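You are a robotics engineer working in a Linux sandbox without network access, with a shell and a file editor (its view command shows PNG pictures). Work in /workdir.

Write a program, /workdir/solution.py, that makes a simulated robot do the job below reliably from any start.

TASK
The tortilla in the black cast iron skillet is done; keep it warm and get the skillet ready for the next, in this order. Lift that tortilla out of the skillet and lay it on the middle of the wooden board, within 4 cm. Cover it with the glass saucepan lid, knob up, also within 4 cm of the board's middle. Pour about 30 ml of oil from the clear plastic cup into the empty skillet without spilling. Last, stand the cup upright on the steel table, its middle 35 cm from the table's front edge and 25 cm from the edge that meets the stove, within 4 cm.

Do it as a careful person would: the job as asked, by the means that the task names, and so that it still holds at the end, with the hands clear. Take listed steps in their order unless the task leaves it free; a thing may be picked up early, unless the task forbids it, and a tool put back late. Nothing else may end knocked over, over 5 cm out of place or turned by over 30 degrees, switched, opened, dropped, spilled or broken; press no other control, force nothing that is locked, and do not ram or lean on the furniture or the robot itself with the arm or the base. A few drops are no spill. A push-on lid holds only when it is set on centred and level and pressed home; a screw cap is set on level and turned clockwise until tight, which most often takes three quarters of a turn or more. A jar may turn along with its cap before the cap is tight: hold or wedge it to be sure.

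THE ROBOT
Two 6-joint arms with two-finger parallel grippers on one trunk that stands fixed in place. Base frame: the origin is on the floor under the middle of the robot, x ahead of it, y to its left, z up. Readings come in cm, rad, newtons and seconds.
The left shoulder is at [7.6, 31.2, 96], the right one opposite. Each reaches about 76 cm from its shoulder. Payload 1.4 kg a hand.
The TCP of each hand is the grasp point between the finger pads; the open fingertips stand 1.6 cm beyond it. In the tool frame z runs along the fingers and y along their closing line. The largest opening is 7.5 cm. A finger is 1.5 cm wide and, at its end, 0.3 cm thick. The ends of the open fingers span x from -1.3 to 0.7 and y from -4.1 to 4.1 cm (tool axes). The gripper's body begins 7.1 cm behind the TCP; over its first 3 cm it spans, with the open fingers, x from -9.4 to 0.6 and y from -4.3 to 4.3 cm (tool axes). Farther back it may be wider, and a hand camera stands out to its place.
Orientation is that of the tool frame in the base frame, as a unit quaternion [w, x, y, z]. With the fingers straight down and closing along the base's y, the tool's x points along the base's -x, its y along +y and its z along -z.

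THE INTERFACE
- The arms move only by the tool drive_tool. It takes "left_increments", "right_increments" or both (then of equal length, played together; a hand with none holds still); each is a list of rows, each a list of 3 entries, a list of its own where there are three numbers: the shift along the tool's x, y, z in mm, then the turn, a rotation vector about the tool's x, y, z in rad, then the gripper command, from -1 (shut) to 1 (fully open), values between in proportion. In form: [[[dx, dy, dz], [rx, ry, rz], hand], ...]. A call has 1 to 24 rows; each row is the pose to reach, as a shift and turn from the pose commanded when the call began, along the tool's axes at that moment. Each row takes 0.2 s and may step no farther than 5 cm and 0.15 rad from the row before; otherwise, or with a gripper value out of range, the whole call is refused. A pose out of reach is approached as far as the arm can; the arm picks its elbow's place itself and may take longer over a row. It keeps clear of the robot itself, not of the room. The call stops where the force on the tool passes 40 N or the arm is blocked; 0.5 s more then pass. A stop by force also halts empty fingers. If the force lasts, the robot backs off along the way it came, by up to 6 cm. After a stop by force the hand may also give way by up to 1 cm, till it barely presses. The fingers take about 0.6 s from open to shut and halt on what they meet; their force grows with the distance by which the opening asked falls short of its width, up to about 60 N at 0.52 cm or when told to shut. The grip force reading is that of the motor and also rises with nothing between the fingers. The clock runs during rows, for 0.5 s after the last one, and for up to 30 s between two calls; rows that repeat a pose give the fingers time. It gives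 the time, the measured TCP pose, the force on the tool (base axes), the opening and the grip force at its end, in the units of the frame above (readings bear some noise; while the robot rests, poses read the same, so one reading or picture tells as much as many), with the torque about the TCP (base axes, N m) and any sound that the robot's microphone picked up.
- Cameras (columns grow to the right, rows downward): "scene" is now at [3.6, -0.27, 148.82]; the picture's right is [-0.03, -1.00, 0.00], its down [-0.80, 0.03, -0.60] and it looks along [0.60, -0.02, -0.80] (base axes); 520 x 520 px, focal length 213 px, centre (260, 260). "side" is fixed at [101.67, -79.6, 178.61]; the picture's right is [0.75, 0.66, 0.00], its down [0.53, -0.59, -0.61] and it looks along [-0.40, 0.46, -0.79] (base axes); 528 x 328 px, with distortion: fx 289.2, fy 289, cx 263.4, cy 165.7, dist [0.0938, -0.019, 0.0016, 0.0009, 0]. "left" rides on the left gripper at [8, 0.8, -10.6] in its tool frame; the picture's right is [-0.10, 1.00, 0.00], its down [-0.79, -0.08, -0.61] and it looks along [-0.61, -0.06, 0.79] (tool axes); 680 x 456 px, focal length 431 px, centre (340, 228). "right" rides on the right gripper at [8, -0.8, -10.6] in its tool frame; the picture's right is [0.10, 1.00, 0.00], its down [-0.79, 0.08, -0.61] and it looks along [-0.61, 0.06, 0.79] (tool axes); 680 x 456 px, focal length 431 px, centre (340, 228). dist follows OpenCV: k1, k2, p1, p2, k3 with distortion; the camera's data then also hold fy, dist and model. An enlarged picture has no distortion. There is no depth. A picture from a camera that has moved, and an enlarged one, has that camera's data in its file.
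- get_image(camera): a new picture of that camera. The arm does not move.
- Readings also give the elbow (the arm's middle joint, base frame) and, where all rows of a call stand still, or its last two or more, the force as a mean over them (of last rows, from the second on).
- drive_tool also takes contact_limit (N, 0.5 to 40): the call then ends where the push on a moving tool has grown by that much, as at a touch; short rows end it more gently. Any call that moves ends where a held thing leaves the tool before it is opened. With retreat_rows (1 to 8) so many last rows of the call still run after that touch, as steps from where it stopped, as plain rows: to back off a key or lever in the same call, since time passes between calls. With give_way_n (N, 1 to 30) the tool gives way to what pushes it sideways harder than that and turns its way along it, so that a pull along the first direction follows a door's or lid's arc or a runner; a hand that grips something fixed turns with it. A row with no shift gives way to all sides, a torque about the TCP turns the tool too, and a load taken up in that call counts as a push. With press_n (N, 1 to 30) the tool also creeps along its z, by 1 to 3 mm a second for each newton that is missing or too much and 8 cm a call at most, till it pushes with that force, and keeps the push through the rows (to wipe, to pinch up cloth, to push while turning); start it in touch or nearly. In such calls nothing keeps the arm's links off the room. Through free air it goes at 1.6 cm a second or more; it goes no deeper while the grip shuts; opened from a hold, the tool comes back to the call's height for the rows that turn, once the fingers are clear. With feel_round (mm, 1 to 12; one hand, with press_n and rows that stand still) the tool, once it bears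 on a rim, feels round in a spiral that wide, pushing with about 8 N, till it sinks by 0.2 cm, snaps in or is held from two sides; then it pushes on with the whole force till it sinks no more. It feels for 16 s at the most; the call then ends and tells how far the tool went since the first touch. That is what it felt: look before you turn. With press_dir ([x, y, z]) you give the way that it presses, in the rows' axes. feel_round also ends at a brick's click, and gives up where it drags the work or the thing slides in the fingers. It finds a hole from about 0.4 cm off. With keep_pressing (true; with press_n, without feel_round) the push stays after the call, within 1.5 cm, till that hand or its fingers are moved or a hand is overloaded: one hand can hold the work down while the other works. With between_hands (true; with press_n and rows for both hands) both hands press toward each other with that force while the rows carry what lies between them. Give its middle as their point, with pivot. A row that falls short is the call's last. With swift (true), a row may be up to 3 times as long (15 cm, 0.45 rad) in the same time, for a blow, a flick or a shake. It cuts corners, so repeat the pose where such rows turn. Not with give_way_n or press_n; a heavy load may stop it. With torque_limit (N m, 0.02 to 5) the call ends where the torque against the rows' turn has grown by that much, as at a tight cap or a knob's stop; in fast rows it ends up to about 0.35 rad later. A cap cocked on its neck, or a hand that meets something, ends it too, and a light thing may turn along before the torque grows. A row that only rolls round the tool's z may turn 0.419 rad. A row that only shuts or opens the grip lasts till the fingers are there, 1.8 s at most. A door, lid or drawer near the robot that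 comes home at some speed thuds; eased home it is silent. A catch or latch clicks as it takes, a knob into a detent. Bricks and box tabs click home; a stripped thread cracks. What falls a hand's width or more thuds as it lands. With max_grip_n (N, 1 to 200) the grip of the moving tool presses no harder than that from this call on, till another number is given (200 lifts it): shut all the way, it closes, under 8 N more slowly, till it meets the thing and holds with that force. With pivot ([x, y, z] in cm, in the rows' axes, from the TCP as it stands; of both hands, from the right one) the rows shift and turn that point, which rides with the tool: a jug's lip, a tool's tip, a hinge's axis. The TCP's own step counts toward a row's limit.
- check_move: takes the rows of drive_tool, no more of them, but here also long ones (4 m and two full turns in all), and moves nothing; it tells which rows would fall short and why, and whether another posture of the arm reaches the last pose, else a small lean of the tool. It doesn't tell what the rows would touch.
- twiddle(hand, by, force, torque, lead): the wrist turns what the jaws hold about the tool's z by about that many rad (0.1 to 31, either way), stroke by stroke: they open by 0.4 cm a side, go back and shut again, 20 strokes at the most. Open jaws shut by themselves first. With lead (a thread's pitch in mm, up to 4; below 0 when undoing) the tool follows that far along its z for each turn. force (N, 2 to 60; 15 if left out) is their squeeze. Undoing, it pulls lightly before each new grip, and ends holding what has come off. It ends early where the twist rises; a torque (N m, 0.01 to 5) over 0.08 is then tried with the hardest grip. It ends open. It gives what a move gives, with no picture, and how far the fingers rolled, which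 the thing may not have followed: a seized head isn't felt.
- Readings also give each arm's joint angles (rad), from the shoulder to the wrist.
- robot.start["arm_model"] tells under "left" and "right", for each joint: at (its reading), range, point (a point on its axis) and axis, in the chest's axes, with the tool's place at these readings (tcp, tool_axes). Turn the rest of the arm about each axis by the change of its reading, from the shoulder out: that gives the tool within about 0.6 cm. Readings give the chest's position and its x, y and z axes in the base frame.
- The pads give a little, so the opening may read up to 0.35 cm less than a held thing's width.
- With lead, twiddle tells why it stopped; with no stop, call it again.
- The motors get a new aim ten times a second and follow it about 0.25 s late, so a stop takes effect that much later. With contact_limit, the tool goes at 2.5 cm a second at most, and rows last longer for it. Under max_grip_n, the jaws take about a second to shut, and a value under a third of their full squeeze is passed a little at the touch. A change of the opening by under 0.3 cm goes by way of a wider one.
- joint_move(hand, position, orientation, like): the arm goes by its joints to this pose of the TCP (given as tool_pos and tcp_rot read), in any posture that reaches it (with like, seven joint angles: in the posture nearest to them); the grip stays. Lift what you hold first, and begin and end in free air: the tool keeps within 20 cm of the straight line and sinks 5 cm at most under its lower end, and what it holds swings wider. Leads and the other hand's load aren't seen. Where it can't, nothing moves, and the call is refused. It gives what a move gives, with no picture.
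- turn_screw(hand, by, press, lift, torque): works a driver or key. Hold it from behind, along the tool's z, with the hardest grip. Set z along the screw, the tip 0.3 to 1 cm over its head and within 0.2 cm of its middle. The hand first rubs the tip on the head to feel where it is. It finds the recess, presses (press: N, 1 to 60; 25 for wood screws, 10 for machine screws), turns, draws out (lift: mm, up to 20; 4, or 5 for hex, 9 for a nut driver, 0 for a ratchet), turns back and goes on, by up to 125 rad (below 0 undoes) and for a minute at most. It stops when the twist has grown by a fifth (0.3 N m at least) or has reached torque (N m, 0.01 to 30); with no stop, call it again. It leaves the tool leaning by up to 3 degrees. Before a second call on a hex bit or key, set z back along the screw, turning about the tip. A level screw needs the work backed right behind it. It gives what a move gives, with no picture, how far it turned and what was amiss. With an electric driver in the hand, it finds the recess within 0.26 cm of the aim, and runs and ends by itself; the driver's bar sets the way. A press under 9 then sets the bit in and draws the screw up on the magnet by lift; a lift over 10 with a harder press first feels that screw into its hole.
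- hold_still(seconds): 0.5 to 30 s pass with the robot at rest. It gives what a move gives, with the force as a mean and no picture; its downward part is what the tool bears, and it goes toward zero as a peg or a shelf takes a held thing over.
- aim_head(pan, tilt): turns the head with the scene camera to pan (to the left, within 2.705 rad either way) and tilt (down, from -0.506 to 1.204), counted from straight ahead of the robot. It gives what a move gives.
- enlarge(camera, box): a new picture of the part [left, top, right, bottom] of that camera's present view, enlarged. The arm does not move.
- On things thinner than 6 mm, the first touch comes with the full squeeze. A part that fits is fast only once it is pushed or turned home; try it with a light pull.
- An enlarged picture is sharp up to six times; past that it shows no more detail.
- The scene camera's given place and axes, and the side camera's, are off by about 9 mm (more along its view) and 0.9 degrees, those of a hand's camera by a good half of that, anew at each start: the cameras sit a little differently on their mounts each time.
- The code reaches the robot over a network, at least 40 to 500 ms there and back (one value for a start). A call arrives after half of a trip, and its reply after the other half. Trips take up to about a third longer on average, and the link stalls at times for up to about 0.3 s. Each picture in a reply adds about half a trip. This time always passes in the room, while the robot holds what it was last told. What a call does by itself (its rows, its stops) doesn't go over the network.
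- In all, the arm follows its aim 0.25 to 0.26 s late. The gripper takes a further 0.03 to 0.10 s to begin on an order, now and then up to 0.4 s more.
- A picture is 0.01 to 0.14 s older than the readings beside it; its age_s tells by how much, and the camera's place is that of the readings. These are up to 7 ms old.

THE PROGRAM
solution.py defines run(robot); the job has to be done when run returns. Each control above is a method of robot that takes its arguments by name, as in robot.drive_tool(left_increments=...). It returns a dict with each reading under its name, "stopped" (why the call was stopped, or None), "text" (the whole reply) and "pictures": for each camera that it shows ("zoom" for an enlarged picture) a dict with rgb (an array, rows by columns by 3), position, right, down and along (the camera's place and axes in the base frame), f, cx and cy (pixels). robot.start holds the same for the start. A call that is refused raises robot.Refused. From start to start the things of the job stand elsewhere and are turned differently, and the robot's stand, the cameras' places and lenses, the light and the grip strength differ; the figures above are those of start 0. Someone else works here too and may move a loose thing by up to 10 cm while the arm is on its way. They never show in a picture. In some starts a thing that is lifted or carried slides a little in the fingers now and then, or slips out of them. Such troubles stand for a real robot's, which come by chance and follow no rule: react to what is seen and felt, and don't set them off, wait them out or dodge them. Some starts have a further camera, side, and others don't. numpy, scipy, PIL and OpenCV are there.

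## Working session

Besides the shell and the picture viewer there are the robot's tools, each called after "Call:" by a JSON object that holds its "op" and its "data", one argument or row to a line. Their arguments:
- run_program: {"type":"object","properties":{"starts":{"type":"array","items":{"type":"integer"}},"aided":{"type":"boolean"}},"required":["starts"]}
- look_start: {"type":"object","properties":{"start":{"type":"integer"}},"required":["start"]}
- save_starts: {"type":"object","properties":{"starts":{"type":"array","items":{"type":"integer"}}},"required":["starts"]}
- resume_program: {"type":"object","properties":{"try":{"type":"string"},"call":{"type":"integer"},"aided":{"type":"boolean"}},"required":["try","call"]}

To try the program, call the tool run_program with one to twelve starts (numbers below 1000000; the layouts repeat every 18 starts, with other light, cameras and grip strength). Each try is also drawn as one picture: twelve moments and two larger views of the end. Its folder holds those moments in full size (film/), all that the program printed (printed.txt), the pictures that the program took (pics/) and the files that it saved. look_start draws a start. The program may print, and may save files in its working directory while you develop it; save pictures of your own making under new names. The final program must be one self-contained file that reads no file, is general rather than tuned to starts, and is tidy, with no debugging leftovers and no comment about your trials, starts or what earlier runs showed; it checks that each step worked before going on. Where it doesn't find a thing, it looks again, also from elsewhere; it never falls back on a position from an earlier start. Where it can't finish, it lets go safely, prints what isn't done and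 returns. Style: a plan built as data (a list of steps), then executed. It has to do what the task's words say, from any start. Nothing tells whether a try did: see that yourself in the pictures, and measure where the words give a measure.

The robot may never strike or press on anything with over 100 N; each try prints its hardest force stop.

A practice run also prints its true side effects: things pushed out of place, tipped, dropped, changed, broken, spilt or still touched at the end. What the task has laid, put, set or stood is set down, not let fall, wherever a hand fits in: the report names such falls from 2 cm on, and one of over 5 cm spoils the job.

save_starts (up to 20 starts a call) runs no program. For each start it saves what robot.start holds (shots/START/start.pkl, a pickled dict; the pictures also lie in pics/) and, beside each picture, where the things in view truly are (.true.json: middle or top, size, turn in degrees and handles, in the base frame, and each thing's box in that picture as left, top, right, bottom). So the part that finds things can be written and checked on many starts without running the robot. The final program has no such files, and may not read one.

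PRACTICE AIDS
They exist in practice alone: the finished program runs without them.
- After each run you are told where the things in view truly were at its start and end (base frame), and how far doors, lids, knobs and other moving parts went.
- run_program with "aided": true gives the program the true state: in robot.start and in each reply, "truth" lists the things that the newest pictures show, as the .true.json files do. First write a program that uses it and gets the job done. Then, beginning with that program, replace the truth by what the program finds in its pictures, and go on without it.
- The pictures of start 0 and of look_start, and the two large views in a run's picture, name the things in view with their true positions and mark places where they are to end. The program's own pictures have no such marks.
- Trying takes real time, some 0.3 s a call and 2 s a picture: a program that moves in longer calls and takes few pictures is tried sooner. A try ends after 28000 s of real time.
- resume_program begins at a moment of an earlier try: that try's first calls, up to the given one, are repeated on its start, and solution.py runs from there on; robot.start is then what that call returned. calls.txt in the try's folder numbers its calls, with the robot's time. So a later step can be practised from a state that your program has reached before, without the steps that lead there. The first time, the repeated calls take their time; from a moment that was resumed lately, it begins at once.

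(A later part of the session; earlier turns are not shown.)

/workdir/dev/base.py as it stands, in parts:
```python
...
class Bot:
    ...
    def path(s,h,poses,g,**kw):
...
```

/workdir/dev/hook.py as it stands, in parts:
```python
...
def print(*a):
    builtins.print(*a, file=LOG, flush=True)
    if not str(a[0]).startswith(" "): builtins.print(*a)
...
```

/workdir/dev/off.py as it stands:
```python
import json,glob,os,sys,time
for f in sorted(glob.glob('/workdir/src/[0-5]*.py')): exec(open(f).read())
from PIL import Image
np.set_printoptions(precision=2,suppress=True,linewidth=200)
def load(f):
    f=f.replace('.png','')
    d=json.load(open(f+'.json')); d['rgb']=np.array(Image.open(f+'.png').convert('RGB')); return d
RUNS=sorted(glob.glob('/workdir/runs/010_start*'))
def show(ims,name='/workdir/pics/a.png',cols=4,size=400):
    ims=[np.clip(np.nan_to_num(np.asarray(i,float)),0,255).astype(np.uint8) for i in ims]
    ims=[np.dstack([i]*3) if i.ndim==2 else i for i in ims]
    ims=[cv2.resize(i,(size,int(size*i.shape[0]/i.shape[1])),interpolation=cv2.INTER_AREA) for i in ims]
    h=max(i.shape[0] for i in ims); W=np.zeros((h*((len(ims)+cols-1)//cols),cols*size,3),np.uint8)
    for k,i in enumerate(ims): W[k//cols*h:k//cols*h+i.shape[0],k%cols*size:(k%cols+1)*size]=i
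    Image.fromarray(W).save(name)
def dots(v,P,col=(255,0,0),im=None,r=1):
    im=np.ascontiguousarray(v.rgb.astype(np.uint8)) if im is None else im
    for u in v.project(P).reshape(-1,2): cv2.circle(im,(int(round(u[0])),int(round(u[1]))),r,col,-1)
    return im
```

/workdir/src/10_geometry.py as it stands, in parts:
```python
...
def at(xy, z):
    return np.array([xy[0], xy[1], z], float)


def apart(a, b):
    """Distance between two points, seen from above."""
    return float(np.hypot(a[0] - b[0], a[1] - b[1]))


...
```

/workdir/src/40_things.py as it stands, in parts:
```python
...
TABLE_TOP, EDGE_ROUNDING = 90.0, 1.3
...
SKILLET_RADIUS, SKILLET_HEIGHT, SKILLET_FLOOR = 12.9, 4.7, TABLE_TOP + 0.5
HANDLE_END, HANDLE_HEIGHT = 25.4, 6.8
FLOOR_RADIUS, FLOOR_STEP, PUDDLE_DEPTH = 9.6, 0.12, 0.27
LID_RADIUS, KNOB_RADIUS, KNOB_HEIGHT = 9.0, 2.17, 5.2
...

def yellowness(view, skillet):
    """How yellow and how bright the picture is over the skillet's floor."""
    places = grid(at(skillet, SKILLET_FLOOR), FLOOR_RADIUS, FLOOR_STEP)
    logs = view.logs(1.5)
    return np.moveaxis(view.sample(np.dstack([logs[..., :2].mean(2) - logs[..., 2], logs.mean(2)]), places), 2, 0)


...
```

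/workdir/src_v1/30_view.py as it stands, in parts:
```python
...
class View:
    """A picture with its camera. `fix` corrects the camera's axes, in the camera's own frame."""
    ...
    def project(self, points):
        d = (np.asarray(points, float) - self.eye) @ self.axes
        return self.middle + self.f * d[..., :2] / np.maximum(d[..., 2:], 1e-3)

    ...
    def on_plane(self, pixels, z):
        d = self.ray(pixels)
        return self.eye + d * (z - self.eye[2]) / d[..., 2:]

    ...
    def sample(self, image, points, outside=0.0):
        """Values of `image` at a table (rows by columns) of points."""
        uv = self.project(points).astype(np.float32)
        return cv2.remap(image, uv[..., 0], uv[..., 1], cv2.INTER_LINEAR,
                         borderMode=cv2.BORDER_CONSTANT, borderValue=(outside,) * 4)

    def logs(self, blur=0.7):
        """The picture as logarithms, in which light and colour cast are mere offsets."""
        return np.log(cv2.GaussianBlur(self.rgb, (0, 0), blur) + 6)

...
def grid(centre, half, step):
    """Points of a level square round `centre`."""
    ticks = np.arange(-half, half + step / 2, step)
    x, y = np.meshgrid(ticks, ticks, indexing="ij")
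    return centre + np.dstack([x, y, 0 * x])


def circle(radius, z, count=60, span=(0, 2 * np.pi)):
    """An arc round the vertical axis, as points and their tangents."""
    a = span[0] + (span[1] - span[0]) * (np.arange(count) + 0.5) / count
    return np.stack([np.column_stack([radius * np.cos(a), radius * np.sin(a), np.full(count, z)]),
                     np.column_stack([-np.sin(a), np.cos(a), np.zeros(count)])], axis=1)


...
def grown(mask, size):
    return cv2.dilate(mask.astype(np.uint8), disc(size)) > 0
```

View /workdir/pics/a.png

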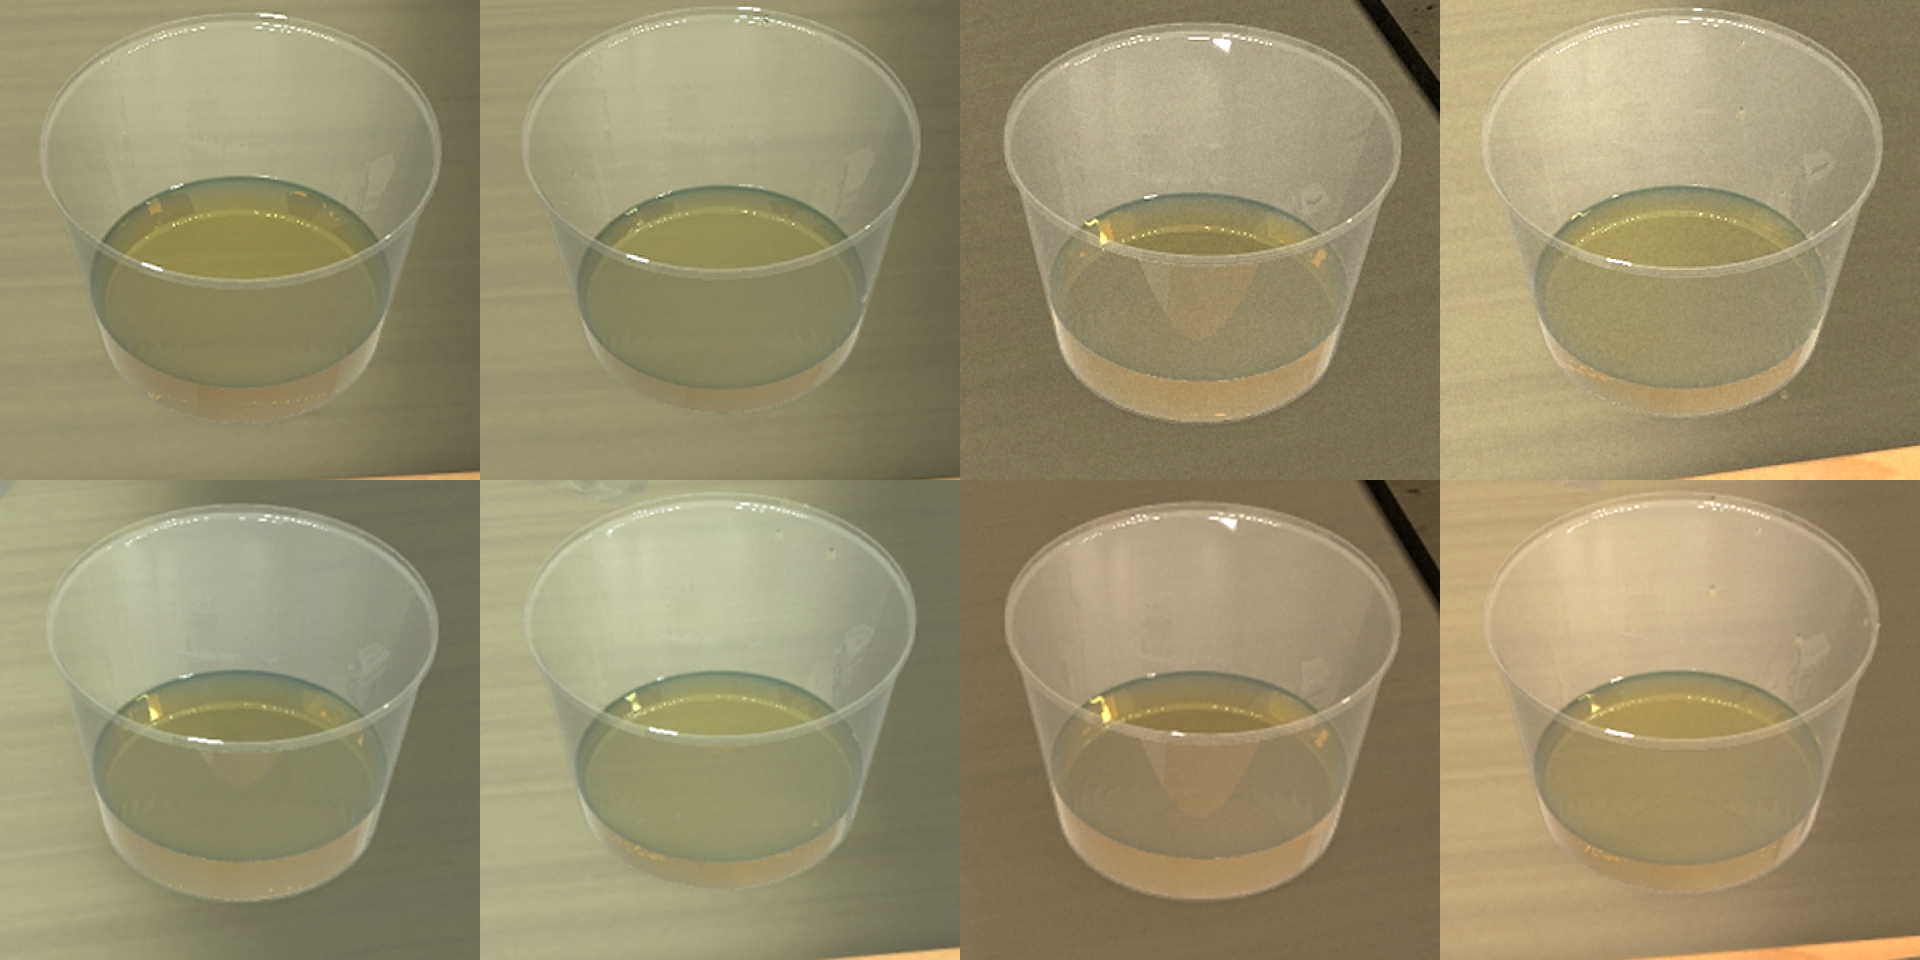

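```bash
cd /workdir && cat > dev/pud.py <<'E'
exec(open('/workdir/dev/off.py').read())
import pickle
from scipy.ndimage import gaussian_filter
from scipy.optimize import minimize
def mk(d):
    v=View.__new__(View); v.rgb=d['rgb'].astype(np.float32); v.eye=d['eye']; v.axes=d['axes']; v.f=d['f']; v.middle=d['middle']; return v
def level(d,full=False):
    v=mk(d); c=d['cup']; L=v.logs(1.0); B=L.mean(2)
    ridge=cv2.GaussianBlur(np.minimum(B-cv2.medianBlur(B,5)*0-cv2.GaussianBlur(B,(0,0),8),0.12),(0,0),2.0)
    def rim(x): return -v.sample(ridge,(c+[x[0],x[1],0]+circle(x[2],7.6,200)[:,0])[None]).mean()
    x=min((minimize(rim,[a,0,5.7],method='Nelder-Mead',options=dict(initial_simplex=np.array([a,0,5.7])+0.08*np.vstack([np.zeros(3),np.eye(3)]),xatol=1e-3,fatol=1e-7)) for a in (-0.3,0,0.3)),key=lambda r:r.fun).x
    c=c+[x[0],x[1],0]; a=np.arctan2(*(v.eye-c)[[1,0]])
    H=np.arange(0.5,3,0.01); out=[]
    for ang,ch in ((a,L[...,0]-L[...,1]),(a+np.pi,-B)):
        P=np.array([c+circle(4.6,h,60,(ang-0.5,ang+0.5))[:,0] for h in H])
        g=-gaussian_filter(np.median(v.sample(np.ascontiguousarray(ch),P),axis=1),4,order=1)
        w=np.maximum(g-0.6*g.max(),0); out.append((H*w).sum()/w.sum())
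    el=np.arctan2(v.eye[2]-92,apart(v.eye,c))
    h=np.mean(out); r=4.6+(out[1]-out[0])/2/np.tan(el)
    return (h,r,x[2]) if full else h
def cups(r): return [pickle.load(open(f,'rb')) for f in sorted(glob.glob(r+'/cup*.pkl'))]
def pud(r): return pickle.load(open(r+'/pud.pkl','rb'))
E
cat > dev/t11.py <<'E'
exec(open('/workdir/dev/pud.py').read())
for r in sorted(glob.glob('/workdir/runs/017_*')): print(r[-4:],*[np.array(level(d,True)) for d in cups(r)])
E
python3 dev/t11.py
```

```text
t109 [2.33 4.63 5.69] [2.33 4.63 5.69] [2.33 4.63 5.69] [1.73 4.52 5.69]
t111 [2.22 4.58 5.69] [2.22 4.58 5.69] [2.22 4.58 5.69] [1.78 4.51 5.69]
t113 [2.31 4.5  5.56] [2.31 4.5  5.56] [2.14 4.69 5.57] [1.81 4.4  5.55]
t116 [2.28 4.57 5.66] [2.27 4.57 5.66] [2.27 4.57 5.65] [2.28 4.57 5.65] [2.25 4.55 5.65] [2.25 4.57 5.66] [1.79 4.48 5.65]
t120 [2.25 4.52 5.6 ] [2.25 4.52 5.6 ] [2.25 4.51 5.6 ] [1.69 4.42 5.59]
t122 [2.35 4.52 5.57] [2.35 4.52 5.57] [1.76 4.38 5.56]
```

```bash
cd /workdir && cat > dev/t12.py <<'E'
exec(open('/workdir/dev/pud.py').read())
ims=[]
for s,ks in ((120,(-8,-4,-3)),(122,(-6,-4,-3)),(109,(-5,-4,-2)),(111,(-10,-6,-2))):
    P=pud('/workdir/runs/017_start%d'%s); sk=P[0]['skillet']; G=grid(at(sk,90.5),10.5,0.07)
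    def ch(d,b=1.5):
        v=mk(d); L=v.logs(b); return v.sample(np.dstack([L[...,:2].mean(2)-L[...,2],L.mean(2)]),G)
    D=ch(P[0])
    for k in ks:
        c=ch(P[k])-D; ims.append(128+c[...,0]*1000)
        B=ch(P[k],0.8)[...,1]-ch(P[0],0.8)[...,1]; ims.append(128+(B-cv2.medianBlur((B*100+128).clip(0,255).astype(np.uint8),15)/100+1.28)*700)
show(ims,cols=6,size=330)
E
python3 dev/t12.py
```

```text
(no output)
```

View /workdir/pics/a.png

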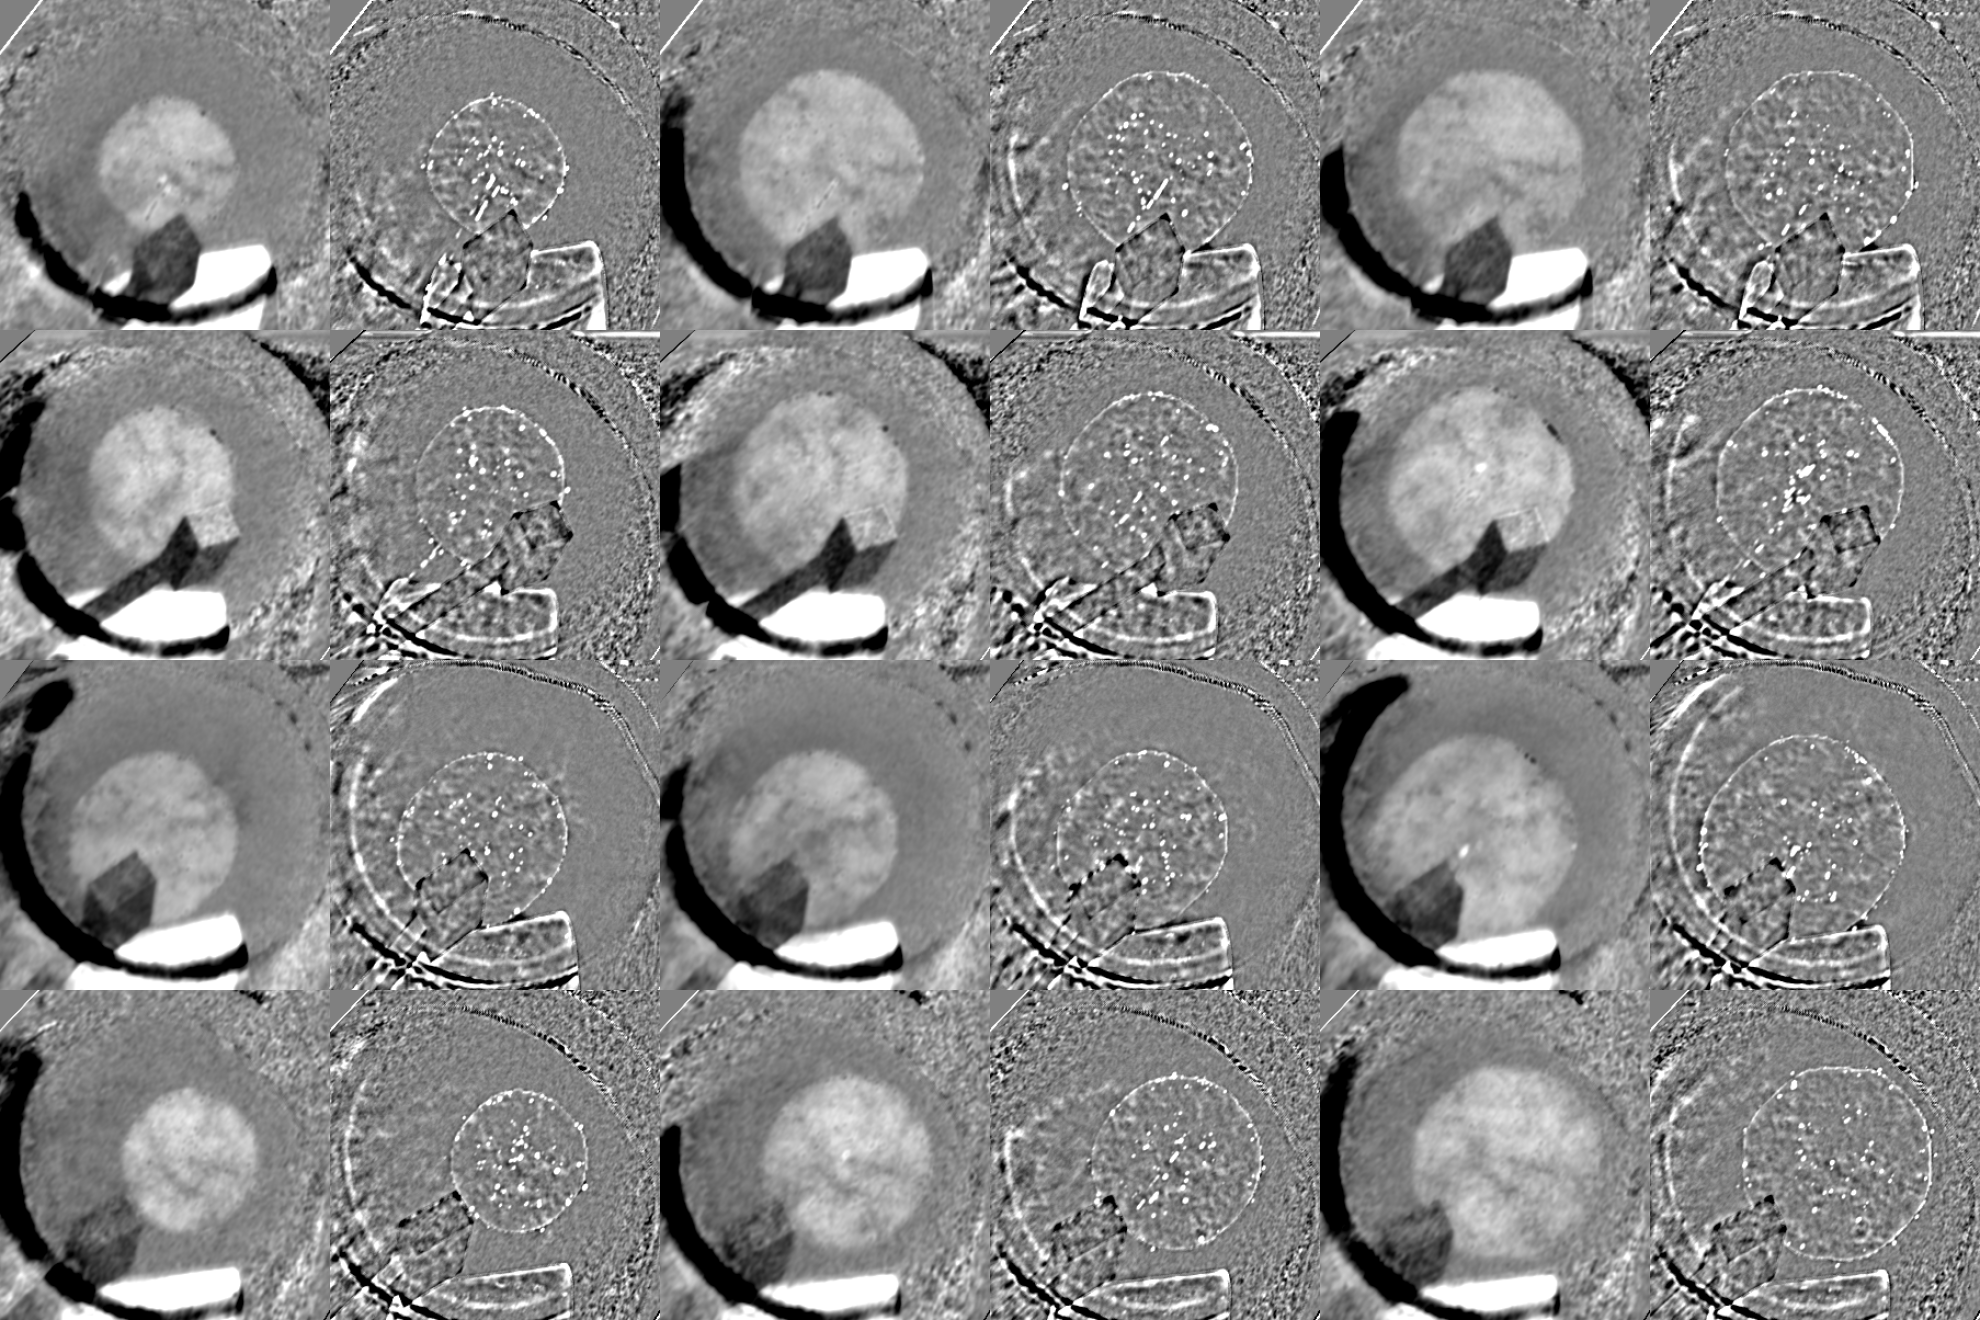

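```bash
cd /workdir && python3 - <<'E'
s=open('src/40_things.py').read()
a=s.index('def yellowness')
s=s[:a]+'''def floor_places(skillet):
    return grid(at(skillet, SKILLET_FLOOR), FLOOR_RADIUS, FLOOR_STEP)


def yellowness(view, skillet):
    """How yellow and how bright the picture is over the skillet's floor."""
    logs = view.logs(2.0)
    tints = np.dstack([logs[..., :2].mean(2) - logs[..., 2], logs.mean(2)])
    return np.moveaxis(view.sample(tints, floor_places(skillet)), 2, 0)


def oil_map(view, dry, skillet, cup):
    """How much yellower than when `dry` the skillet's floor is; NaN where the wall, the cup or the hand hides it."""
    places = floor_places(skillet)
    yellow, bright = yellowness(view, skillet) - dry
    cover = np.zeros(view.rgb.shape[:2], np.float32)
    cv2.fillConvexPoly(cover, cv2.convexHull(view.project(cup).astype(np.int32)), 1.0)
    at_rim = view.on_plane(view.project(places), TABLE_TOP + SKILLET_HEIGHT)
    seen = np.linalg.norm((places - skillet)[..., :2], axis=2) < FLOOR_RADIUS
    seen &= np.linalg.norm((at_rim - skillet)[..., :2], axis=2) < SKILLET_RADIUS - 0.4
    seen &= ~grown(view.sample(cover, places) > 0.5, 11)
    seen &= ~grown(bright < np.median(bright[seen]) - 0.3, 5)
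    return np.where(seen, yellow, np.nan).astype(np.float32)


def puddle_radius(oil):
    """Mean radius of the round patch in an oil map at whose edge the yellow drops; 0 if there is none."""
    angles, radii = np.linspace(0, 2 * np.pi, 48, endpoint=False), np.arange(1.4, 8.6, 0.1)
    rays = np.column_stack([np.cos(angles), np.sin(angles)])

    def drops(centre):
        def ring(offset):
            x, y = np.moveaxis((centre + FLOOR_RADIUS + (radii + offset)[:, None, None] * rays) / FLOOR_STEP, 2, 0)
            return cv2.remap(oil, y.astype(np.float32), x.astype(np.float32), cv2.INTER_LINEAR, borderValue=np.nan)
        return np.nan_to_num(ring(-0.25) + ring(-0.5) - ring(0.25) - ring(0.5)) / 2

    def fit(centre):
        return np.clip(drops(centre), -OIL_TINT, OIL_TINT).mean(1) / OIL_TINT

    centres = grid(np.zeros(3), 6.0, 0.5).reshape(-1, 3)[:, :2]
    centre = max(centres[np.linalg.norm(centres, axis=1) < 6.0], key=lambda centre: fit(centre).max())
    if fit(centre).max() < 0.3:
        return 0.0
    radius = radii[fit(centre).argmax()]
    near = np.maximum(drops(centre) - 0.4 * OIL_TINT, 0) * (np.abs(radii - radius) < 1.0)[:, None]
    weights = np.minimum(near.sum(0), np.median(near.sum(0)) + 1e-6)
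    reach = radii @ near / (near.sum(0) + 1e-9)
    terms = np.column_stack([np.ones(len(rays)), rays])
    return float(np.linalg.lstsq(terms * weights[:, None], reach * weights, rcond=None)[0][0])
'''
s=s.replace('FLOOR_RADIUS, FLOOR_STEP, PUDDLE_DEPTH = 9.6, 0.12, 0.27','FLOOR_RADIUS, FLOOR_STEP, PUDDLE_DEPTH, OIL_TINT = 9.6, 0.12, 0.28, 0.05')
open('src/40_things.py','w').write(s)
E
cat > dev/t12.py <<'E'
exec(open('/workdir/dev/pud.py').read())
for r in sorted(sum([glob.glob('/workdir/runs/'+a) for a in sys.argv[1:]],[])):
    if not os.path.exists(r+'/pud.pkl'): continue
    P=pud(r); sk=P[0]['skillet']; dry=yellowness(mk(P[0]),sk); out=[]; t=time.time()
    for d in P[1:]:
        m=oil_map(mk(d),dry,d['skillet'],d['hidden']); out.append(np.pi*puddle_radius(m)**2*PUDDLE_DEPTH)
    C=cups(r); a,b=level(C[0],True),level(C[-1],True)
    print(r[-4:],' '.join('%.1f'%x for x in out),'| cup %.1f'%((a[0]-b[0])*np.pi*((a[1]+b[1])/2*5.68/a[2])**2),'%.2fs'%((time.time()-t)/len(P)))
E
python3 dev/t12.py '017_*'
```

```text
t109 0.0 0.0 0.0 0.0 0.0 0.0 0.0 0.0 0.0 0.0 3.1 3.0 3.0 3.5 22.0 24.3 4.8 3.4 3.7 6.4 | cup 39.0 0.22s
t111 0.0 0.0 0.0 0.0 0.0 0.0 0.0 4.8 10.4 14.6 16.0 17.8 18.8 20.4 24.0 27.0 28.7 30.0 3.8 8.9 | cup 28.3 0.22s
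t113 0.0 0.0 0.0 0.0 0.0 0.0 0.0 0.0 0.0 0.0 0.0 2.6 8.1 12.7 15.8 18.4 20.1 21.4 22.9 24.0 24.2 24.3 24.9 26.9 29.9 3.2 | cup 32.5 0.19s
t116 0.0 0.0 0.0 0.0 0.0 0.0 0.0 0.0 0.0 4.0 2.5 13.9 16.2 2.8 3.6 3.2 3.1 3.7 2.7 8.0 | cup 31.6 0.16s
t120 0.0 0.0 0.0 0.0 0.0 0.0 0.0 0.0 3.3 7.2 13.3 15.8 19.2 24.1 27.3 29.8 31.1 32.1 11.9 | cup 35.9 0.19s
t122 0.0 0.0 0.0 0.0 0.0 0.0 0.0 0.0 0.0 0.0 2.4 6.4 11.1 13.7 15.8 19.2 22.7 26.9 30.2 34.6 2.7 | cup 38.5 0.14s
```

```bash
cd /workdir && cat > dev/t13.py <<'E'
exec(open('/workdir/dev/pud.py').read())
ims=[]
for s,ks in ((109,(-9,-7,-5,-4,-3,-2)),(116,(-11,-10,-7,-5,-3,-2)),(111,(-12,-9,-7,-5,-3,-2))):
    P=pud('/workdir/runs/017_start%d'%s); sk=P[0]['skillet']; dry=yellowness(mk(P[0]),sk)
    for k in ks:
        d=P[k]; m=oil_map(mk(d),dry,sk,d['hidden']); im=np.dstack([128+m*1000]*3); im[np.isnan(m)]=(0,0,120); ims.append(im)
show(ims,cols=6,size=322)
E
python3 dev/t13.py
```

```text
(no output)
```

View /workdir/pics/a.png

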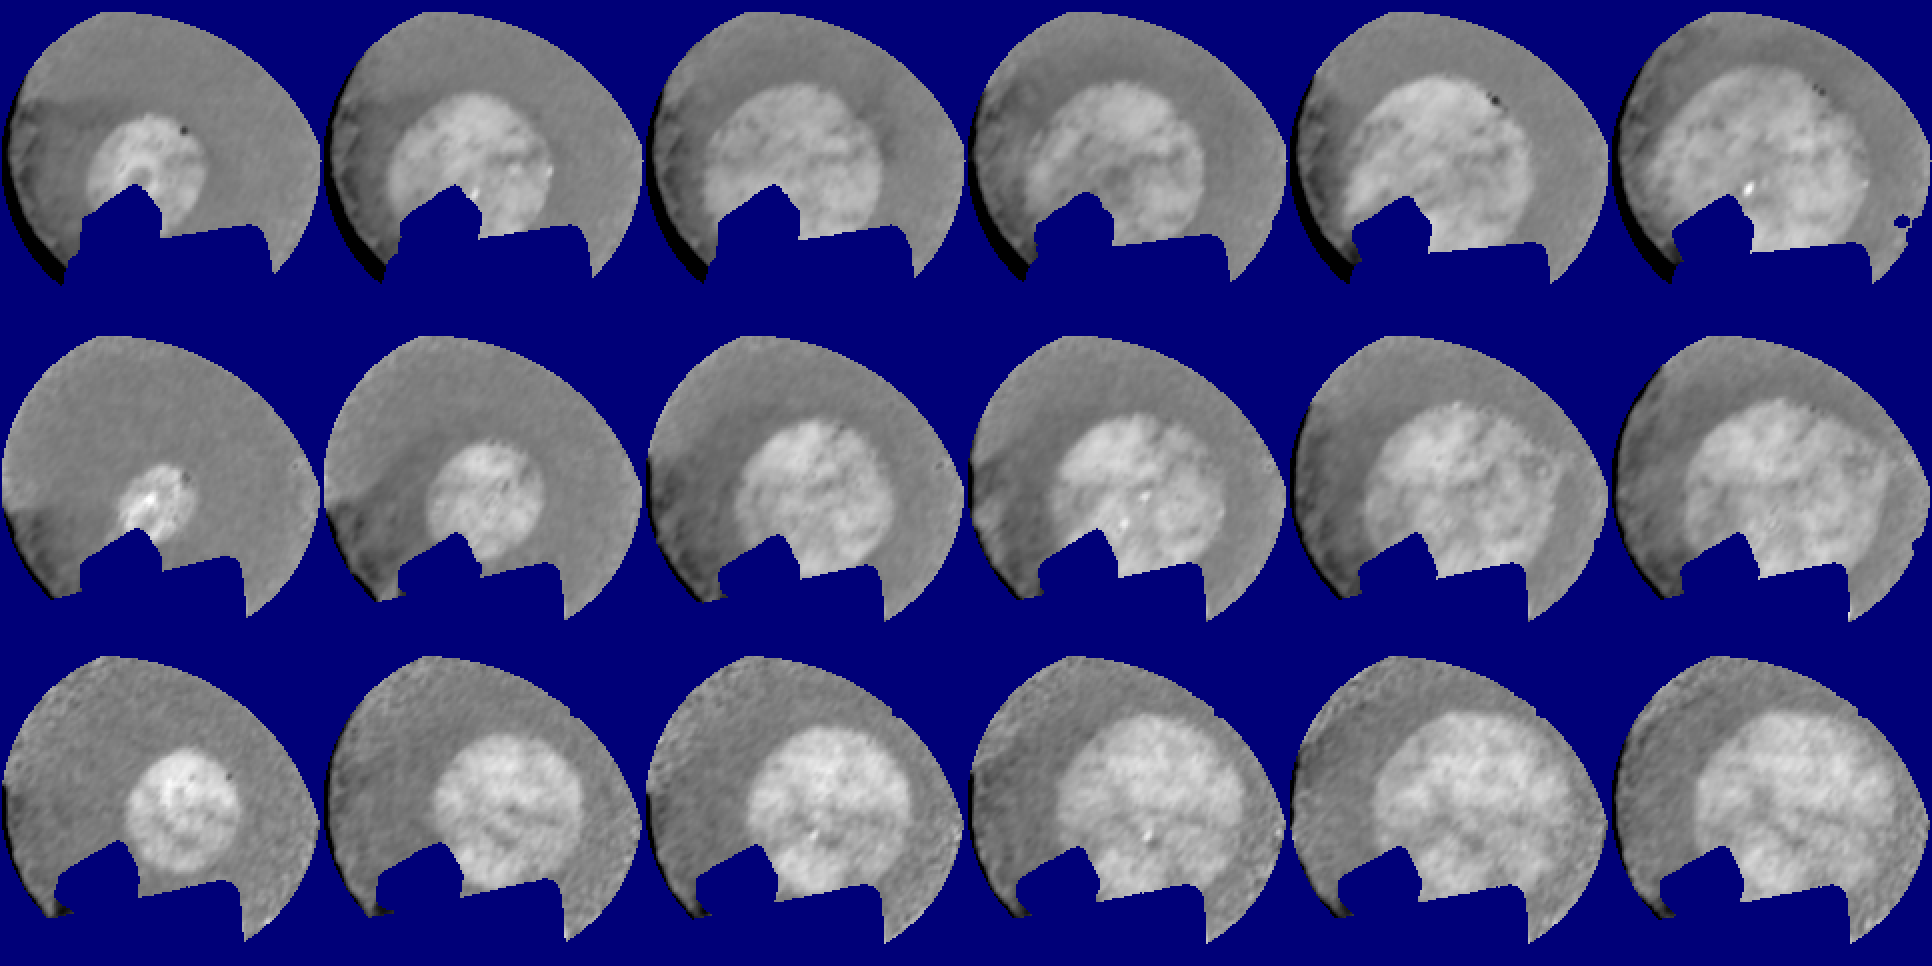

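```bash
cd /workdir && python3 - <<'E'
def sub(f, a, b):
    s=open(f).read(); assert s.count(a)==1,(f,a,s.count(a)); open(f,'w').write(s.replace(a,b))
f='src/40_things.py'
sub(f,"return np.clip(drops(centre), -OIL_TINT, OIL_TINT).mean(1) / OIL_TINT","return np.clip(drops(centre) / OIL_TINT, -1, 1).mean(1) * radii ** 0.7")
sub(f,"if fit(centre).max() < 0.3:","if fit(centre).max() < 0.6:")
sub(f,"FLOOR_RADIUS, FLOOR_STEP, PUDDLE_DEPTH, OIL_TINT = 9.6,","FLOOR_RADIUS, FLOOR_STEP, PUDDLE_DEPTH, OIL_TINT = 9.0,")
sub(f,"np.arange(1.4, 8.6, 0.1)","np.arange(1.4, 8.2, 0.1)")
sub(f,"    radius = radii[fit(centre).argmax()]\n","    radius = radii[fit(centre).argmax()]\n    SC.append(fit(centre).max())\n")
E
sed -i 's/^for r in sorted(sum/SC=[]\nfor r in sorted(sum/; $ a\    print("      ",np.array(SC)); SC.clear()' dev/t12.py; python3 dev/t12.py '017_*'
```

```text
t109 0.0 0.0 0.0 0.0 0.0 0.0 0.0 0.0 0.0 0.0 3.1 10.3 15.9 20.3 22.4 24.3 23.5 29.1 37.3 43.9 | cup 39.0 0.23s
       [0.98 1.4  1.51 1.39 1.57 1.46 1.49 1.67 1.46 1.19]
t111 0.0 0.0 0.0 0.0 0.0 0.0 0.0 4.8 10.4 14.6 16.1 17.8 18.8 20.9 24.0 27.0 28.7 30.0 30.9 33.9 | cup 28.3 0.37s
       [1.31 2.03 1.95 1.81 1.81 1.89 2.01 1.91 1.8  1.76 1.77 1.72 1.  ]
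t113 0.0 0.0 0.0 0.0 0.0 0.0 0.0 0.0 0.0 0.0 0.0 2.6 8.1 12.7 15.8 18.4 20.1 21.4 22.9 24.0 24.2 24.4 24.9 27.0 29.9 34.6 | cup 32.5 0.21s
       [0.93 1.61 1.9  2.16 2.11 2.16 2.16 2.19 2.12 2.08 2.04 2.18 2.17 2.33 1.57]
t116 0.0 0.0 0.0 0.0 0.0 0.0 0.0 0.0 0.0 4.0 10.0 14.0 16.2 18.7 20.2 22.5 25.3 28.0 30.9 8.0 | cup 31.6 0.20s
       [1.21 1.45 1.59 1.78 1.66 1.58 1.59 1.59 1.49 1.5  1.11]
t120 0.0 0.0 0.0 0.0 0.0 0.0 0.0 0.0 3.3 9.1 13.3 15.8 19.2 24.1 27.3 29.8 31.1 32.1 0.0 | cup 35.9 0.15s
       [1.28 1.39 1.77 1.76 1.75 1.67 1.97 1.88 1.76 2.13]
t122 0.0 0.0 0.0 0.0 0.0 0.0 0.0 0.0 0.0 0.0 2.4 6.4 11.1 13.7 15.8 19.2 23.1 26.9 30.2 34.6 25.3 | cup 38.5 0.17s
       [1.25 1.6  1.75 1.81 1.72 1.71 1.76 1.66 1.94 2.09 1.14]
```

```bash
cd /workdir && grep -B7 -A3 '!! 52' runs/017_start120/log.txt | cut -c1-200; grep -B3 -A2 '!! 67' runs/017_start116/log.txt | cut -c1-200; for s in 109 116 122; do grep press runs/017_start$s/log.txt | cut -c1-130; done; sed -n '/step oil_is/,$p' runs/017_start111/log.txt | cut -c1-200
```

```text
     press 46 roll -1.0 M -0.17 Fz 7.5 pitch 34.7 [ 61.9  -42.72  91.49] 7.5 tortilla [63.9, -43.7, 90.6] tilt None z 90.6 open 1.0
     press 47 roll -2.2 M -0.03 Fz 10.1 pitch 34.5 [ 61.91 -42.66  91.34] 7.5 tortilla [63.9, -43.7, 90.6] tilt None z 90.6 open 1.0
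     press 48 roll -2.3 M 0.02 Fz 10.2 pitch 33.9 [ 61.88 -42.64  91.29] 7.5 tortilla [63.9, -43.7, 90.6] tilt None z 90.6 open 1.0
     press 49 roll -2.1 M 0.03 Fz 10.3 pitch 34.6 [ 62.08 -42.64  91.28] 0.84 tortilla [64.2, -43.1, 91.5] tilt None z 94.4 open 0.66
   fingers 49 right 0 at [ 61.71 -42.49  92.83] lead [0. 0. 0.] dR [ 2.52 10.35  0.3 ] F [1.5, -0.3, 10.3] gap 0.84
       tortilla [64.2, -43.1, 91.5] tilt None z 94.4 open 0.66 | cup [70.4, -14.7, 93.8] tilt 0 z [90.0, 97.7] open 
   hold 49 at [ 61.71 -42.49  92.83] lead [0. 0. 0.] dR [ 2.52 10.35  0.3 ] F [1.5, -0.3, 10.3] gap 0.84 tortilla [64.2, -43.1, 91.5] tilt None z 94.4 open 0.66
!! 52 drive_tool None ["right hand out of reach, approached as far as the arm can: row 3 (row 3: the arm can't tak"]
   hold 54 at [ 51.67 -40.31 103.67] lead [0.28 0.01 0.33] dR [-0.   -1.17  0.19] F [10.1, -1.8, 5.4] gap 0.34 tortilla [54.7, -41.2, 103.2] tilt None z 107.9 open 0.32
   grip pinch_pose 20 [0] [9.0] 0.0s
   still 58 board True 0.79 board [44.0, -8.0, 91.1] tilt 0 z [90.0, 92.2] open 
     lead 64 right miss [-0.19 -0.02 -0.58] [-0.4   1.05 -0.11] at [ 46.74 -13.55  95.38] lead [-0.45 -0.14 -0.57] dR [-0.71  1.25  0.11] F [7.3, 2.4, 5.4] gap 0.4
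     lead 65 right miss [-0.14 -0.1  -0.49] [-0.25  0.97 -0.2 ] at [ 46.69 -13.47  95.29] lead [-0.59 -0.24 -1.06] dR [-0.87  2.01 -0.07] F [1.7, 1.4, 4.0] gap 0.4
     lead 66 right miss [-0.19 -0.01 -0.32] [-0.27  0.97 -0.09] at [ 46.74 -13.56  95.12] lead [-0.78 -0.25 -1.38] dR [-1.08  2.79 -0.12] F [0.4, 1.4, 4.6] gap 0.4
!! 67 drive_tool None ["right hand out of reach, approached as far as the arm can: row 1 (row 1: the arm can't tak"]
   fingers 67 right 7.5 at [ 46.83 -13.55  95.46] lead [0. 0. 0.] dR [-1.28  3.23 -0.14] F [0.9, 0.8, 1.1] gap 7.5
       tortilla [49.4, -14.3, 92.6] tilt None z 94.2 open 1.0 | cup [75.0, -23.5, 93.8] tilt 0 z [90.0, 97.7] open 
     press 47 roll 0.0 M 0.07 Fz 4.5 pitch 31.8 [ 61.13 -41.09  90.81] 7.45 tortilla [63.1, -41.3, 90.6] tilt None z 90.6 open 1.0
     press 48 roll 0.6 M 0.10 Fz 7.1 pitch 32.2 [ 61.3  -40.96  90.66] 7.45 tortilla [63.5, -41.1, 90.6] tilt None z 90.6 open 1.0
     press 49 roll 1.0 M -0.08 Fz 9.5 pitch 31.3 [ 61.32 -41.12  90.56] 7.45 tortilla [63.5, -41.1, 90.6] tilt None z 90.6 open 1.
     press 50 roll 0.9 M 0.03 Fz 9.2 pitch 31.2 [ 61.24 -41.08  90.53] 7.45 tortilla [63.5, -41.1, 90.6] tilt None z 90.6 open 1.0
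     press 51 roll 0.8 M -0.02 Fz 10.5 pitch 32.4 [ 61.6  -41.22  90.61] 0.78 tortilla [63.6, -41.6, 91.5] tilt None z 94.5 open 0
     press 47 roll -0.2 M -0.01 Fz 4.4 pitch 51.1 [ 63.72 -48.02  91.84] 7.47 tortilla [65.5, -49.3, 90.6] tilt None z 90.6 open 1
     press 48 roll -0.2 M -0.05 Fz 6.3 pitch 50.4 [ 63.5  -47.96  91.64] 7.47 tortilla [65.3, -49.3, 90.6] tilt None z 90.6 open 1
     press 49 roll -0.3 M 0.01 Fz 7.8 pitch 49.5 [ 63.42 -47.97  91.54] 7.47 tortilla [65.2, -49.2, 90.6] tilt None z 90.6 open 1.
     press 50 roll -0.3 M 0.05 Fz 10.0 pitch 49.2 [ 63.37 -47.93  91.45] 7.47 tortilla [65.2, -49.2, 90.6] tilt None z 90.6 open 1
     press 51 roll -0.4 M -0.01 Fz 10.6 pitch 50.6 [ 63.78 -48.13  91.51] 0.47 tortilla [65.6, -48.7, 91.5] tilt None z 95.0 open 
     press 45 roll 0.2 M 0.09 Fz 4.3 pitch 25.8 [ 52.83 -50.96  90.79] 7.5 tortilla [55.2, -51.8, 90.6] tilt None z 90.6 open 1.0
     press 46 roll 0.9 M 0.18 Fz 8.1 pitch 25.8 [ 52.82 -50.82  90.64] 7.5 tortilla [55.3, -51.6, 90.6] tilt None z 90.6 open 1.0
     press 47 roll 1.7 M 0.03 Fz 9.7 pitch 25.3 [ 52.7  -50.94  90.54] 7.5 tortilla [55.3, -51.5, 90.6] tilt None z 90.6 open 1.0
     press 48 roll 1.8 M -0.04 Fz 10.4 pitch 25.0 [ 52.66 -50.95  90.54] 7.5 tortilla [55.3, -51.5, 90.6] tilt None z 90.6 open 1.
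     press 49 roll 2.0 M -0.07 Fz 10.6 pitch 25.6 [ 52.87 -50.98  90.51] 0.87 tortilla [55.2, -52.0, 91.3] tilt None z 94.0 open 0
 step oil_is_poured True 187 t=268
   hold 187 at [ 66.46 -41.63 103.15] lead [0.21 0.01 1.85] dR [-1.24 -2.46  0.26] F [5.1, -1.1, 0.6] gap 0.44 cup [65.2, -46.7, 99.7] tilt 5 z [95.3, 104.0] open 
   grip wall_pose 56 [50] [3.9] 0.0s
   hold 190 at [ 59.8  -12.23 105.53] lead [0.22 0.37 0.47] dR [ 0.32 -1.39  0.97] F [-0.1, -0.7, 0.1] gap 0.35 cup [64.3, -14.3, 102.1] tilt 9 z [97.1, 107.1] open 
     lead 192 right miss [-0.01  0.06  0.15] [ 0.29 -0.56  0.07] at [ 60.03 -11.92  99.15] lead [0.18 0.42 1.63] dR [ 0.78 -2.73  0.81] F [10.0, 1.7, 0.9] gap 0.35
     lead 193 right miss [ 0.02 -0.03 -0.09] [ 0.26 -0.21 -0.04] at [ 60.   -11.83  98.59] lead [0.19 0.39 1.54] dR [ 0.99 -2.83  0.76] F [6.1, -0.3, 0.6] gap 0.35
     lead 194 right miss [-0.   -0.13 -0.11] [-0.28  0.29 -0.26] at [ 60.02 -11.73  98.01] lead [0.19 0.26 1.43] dR [ 0.66 -2.5   0.49] F [5.3, 0.4, 0.1] gap 0.35
     lead 195 right miss [ 0.03 -0.13 -0.26] [-0.36  0.3  -0.1 ] at [ 59.99 -11.73  97.77] lead [0.22 0.13 1.17] dR [ 0.34 -2.27  0.44] F [6.5, 0.0, 0.3] gap 0.35
     lead 196 right miss [-0.09 -0.07 -0.47] [-0.47  0.84 -0.03] at [ 60.11 -11.79  97.74] lead [0.13 0.07 0.7 ] dR [-0.06 -1.48  0.43] F [6.3, 0.9, 1.8] gap 0.35
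     lead 197 right miss [-0.1   0.05 -0.43] [-0.18  1.07 -0.24] at [ 60.12 -11.91  97.67] lead [0.02 0.12 0.27] dR [-0.14 -0.58  0.21] F [7.8, 0.1, 2.4] gap 0.35
     lead 198 right miss [-0.03 -0.11 -0.47] [-0.09  0.87 -0.41] at [ 60.05 -11.75  97.64] lead [-0.01  0.01 -0.2 ] dR [-0.2   0.08 -0.16] F [-4.5, -0.8, -0.7] gap 0.35
     lead 199 right miss [-0.09 -0.08 -0.47] [-0.2   0.9  -0.04] at [ 60.11 -11.78  97.61] lead [-0.1  -0.07 -0.67] dR [-0.38  0.81 -0.11] F [2.9, 0.7, 3.1] gap 0.35
     lead 200 right miss [-0.12 -0.06 -0.46] [-0.33  1.04 -0.27] at [ 60.14 -11.8   97.57] lead [-0.22 -0.12 -1.13] dR [-0.67  1.67 -0.37] F [0.0, -0.2, 1.2] gap 0.35
     lead 201 right miss [-0.15  0.04 -0.45] [-0.14  1.11 -0.11] at [ 60.17 -11.9   97.52] lead [-0.38 -0.08 -1.58] dR [-0.75  2.57 -0.42] F [-5.9, -0.2, 1.5] gap 0.35
   fingers 202 right 4.1 at [ 60.07 -11.83  97.34] lead [-0.28 -0.15 -1.4 ] dR [-0.61  2.36 -0.41] F [-0.8, -0.2, 1.5] gap 4.07
       tortilla [40.3, -21.0, 92.3] tilt None z 92.7 open 1.0 | cup [64.9, -13.4, 93.8] tilt 0 z [90.0, 97.7] open 
 step stand_cup True 207 t=306
   see 209 cup True 0.77 [ 64.82 -13.06  90.  ] [-0.08  0.34]
 step cup_is_in_place True 209 t=308
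   see 211 board True 0.89 [ 43.95 -18.3   92.2 ] [-0.05  0.2 ]
   see 213 lid True 0.80 [ 43.89 -16.59  92.2 ] [ 0.09 -0.09]
 step keep_covered True 213 t=310
   see 215 board True 0.89 [ 43.93 -18.3   92.2 ] [-0.07  0.2 ]
   see 217 lid True 0.79 [ 43.9  -16.61  92.2 ] [ 0.1  -0.11]
 step tortilla_is_covered True 217 t=313
Done, with about 52 ml of oil in the skillet.
```

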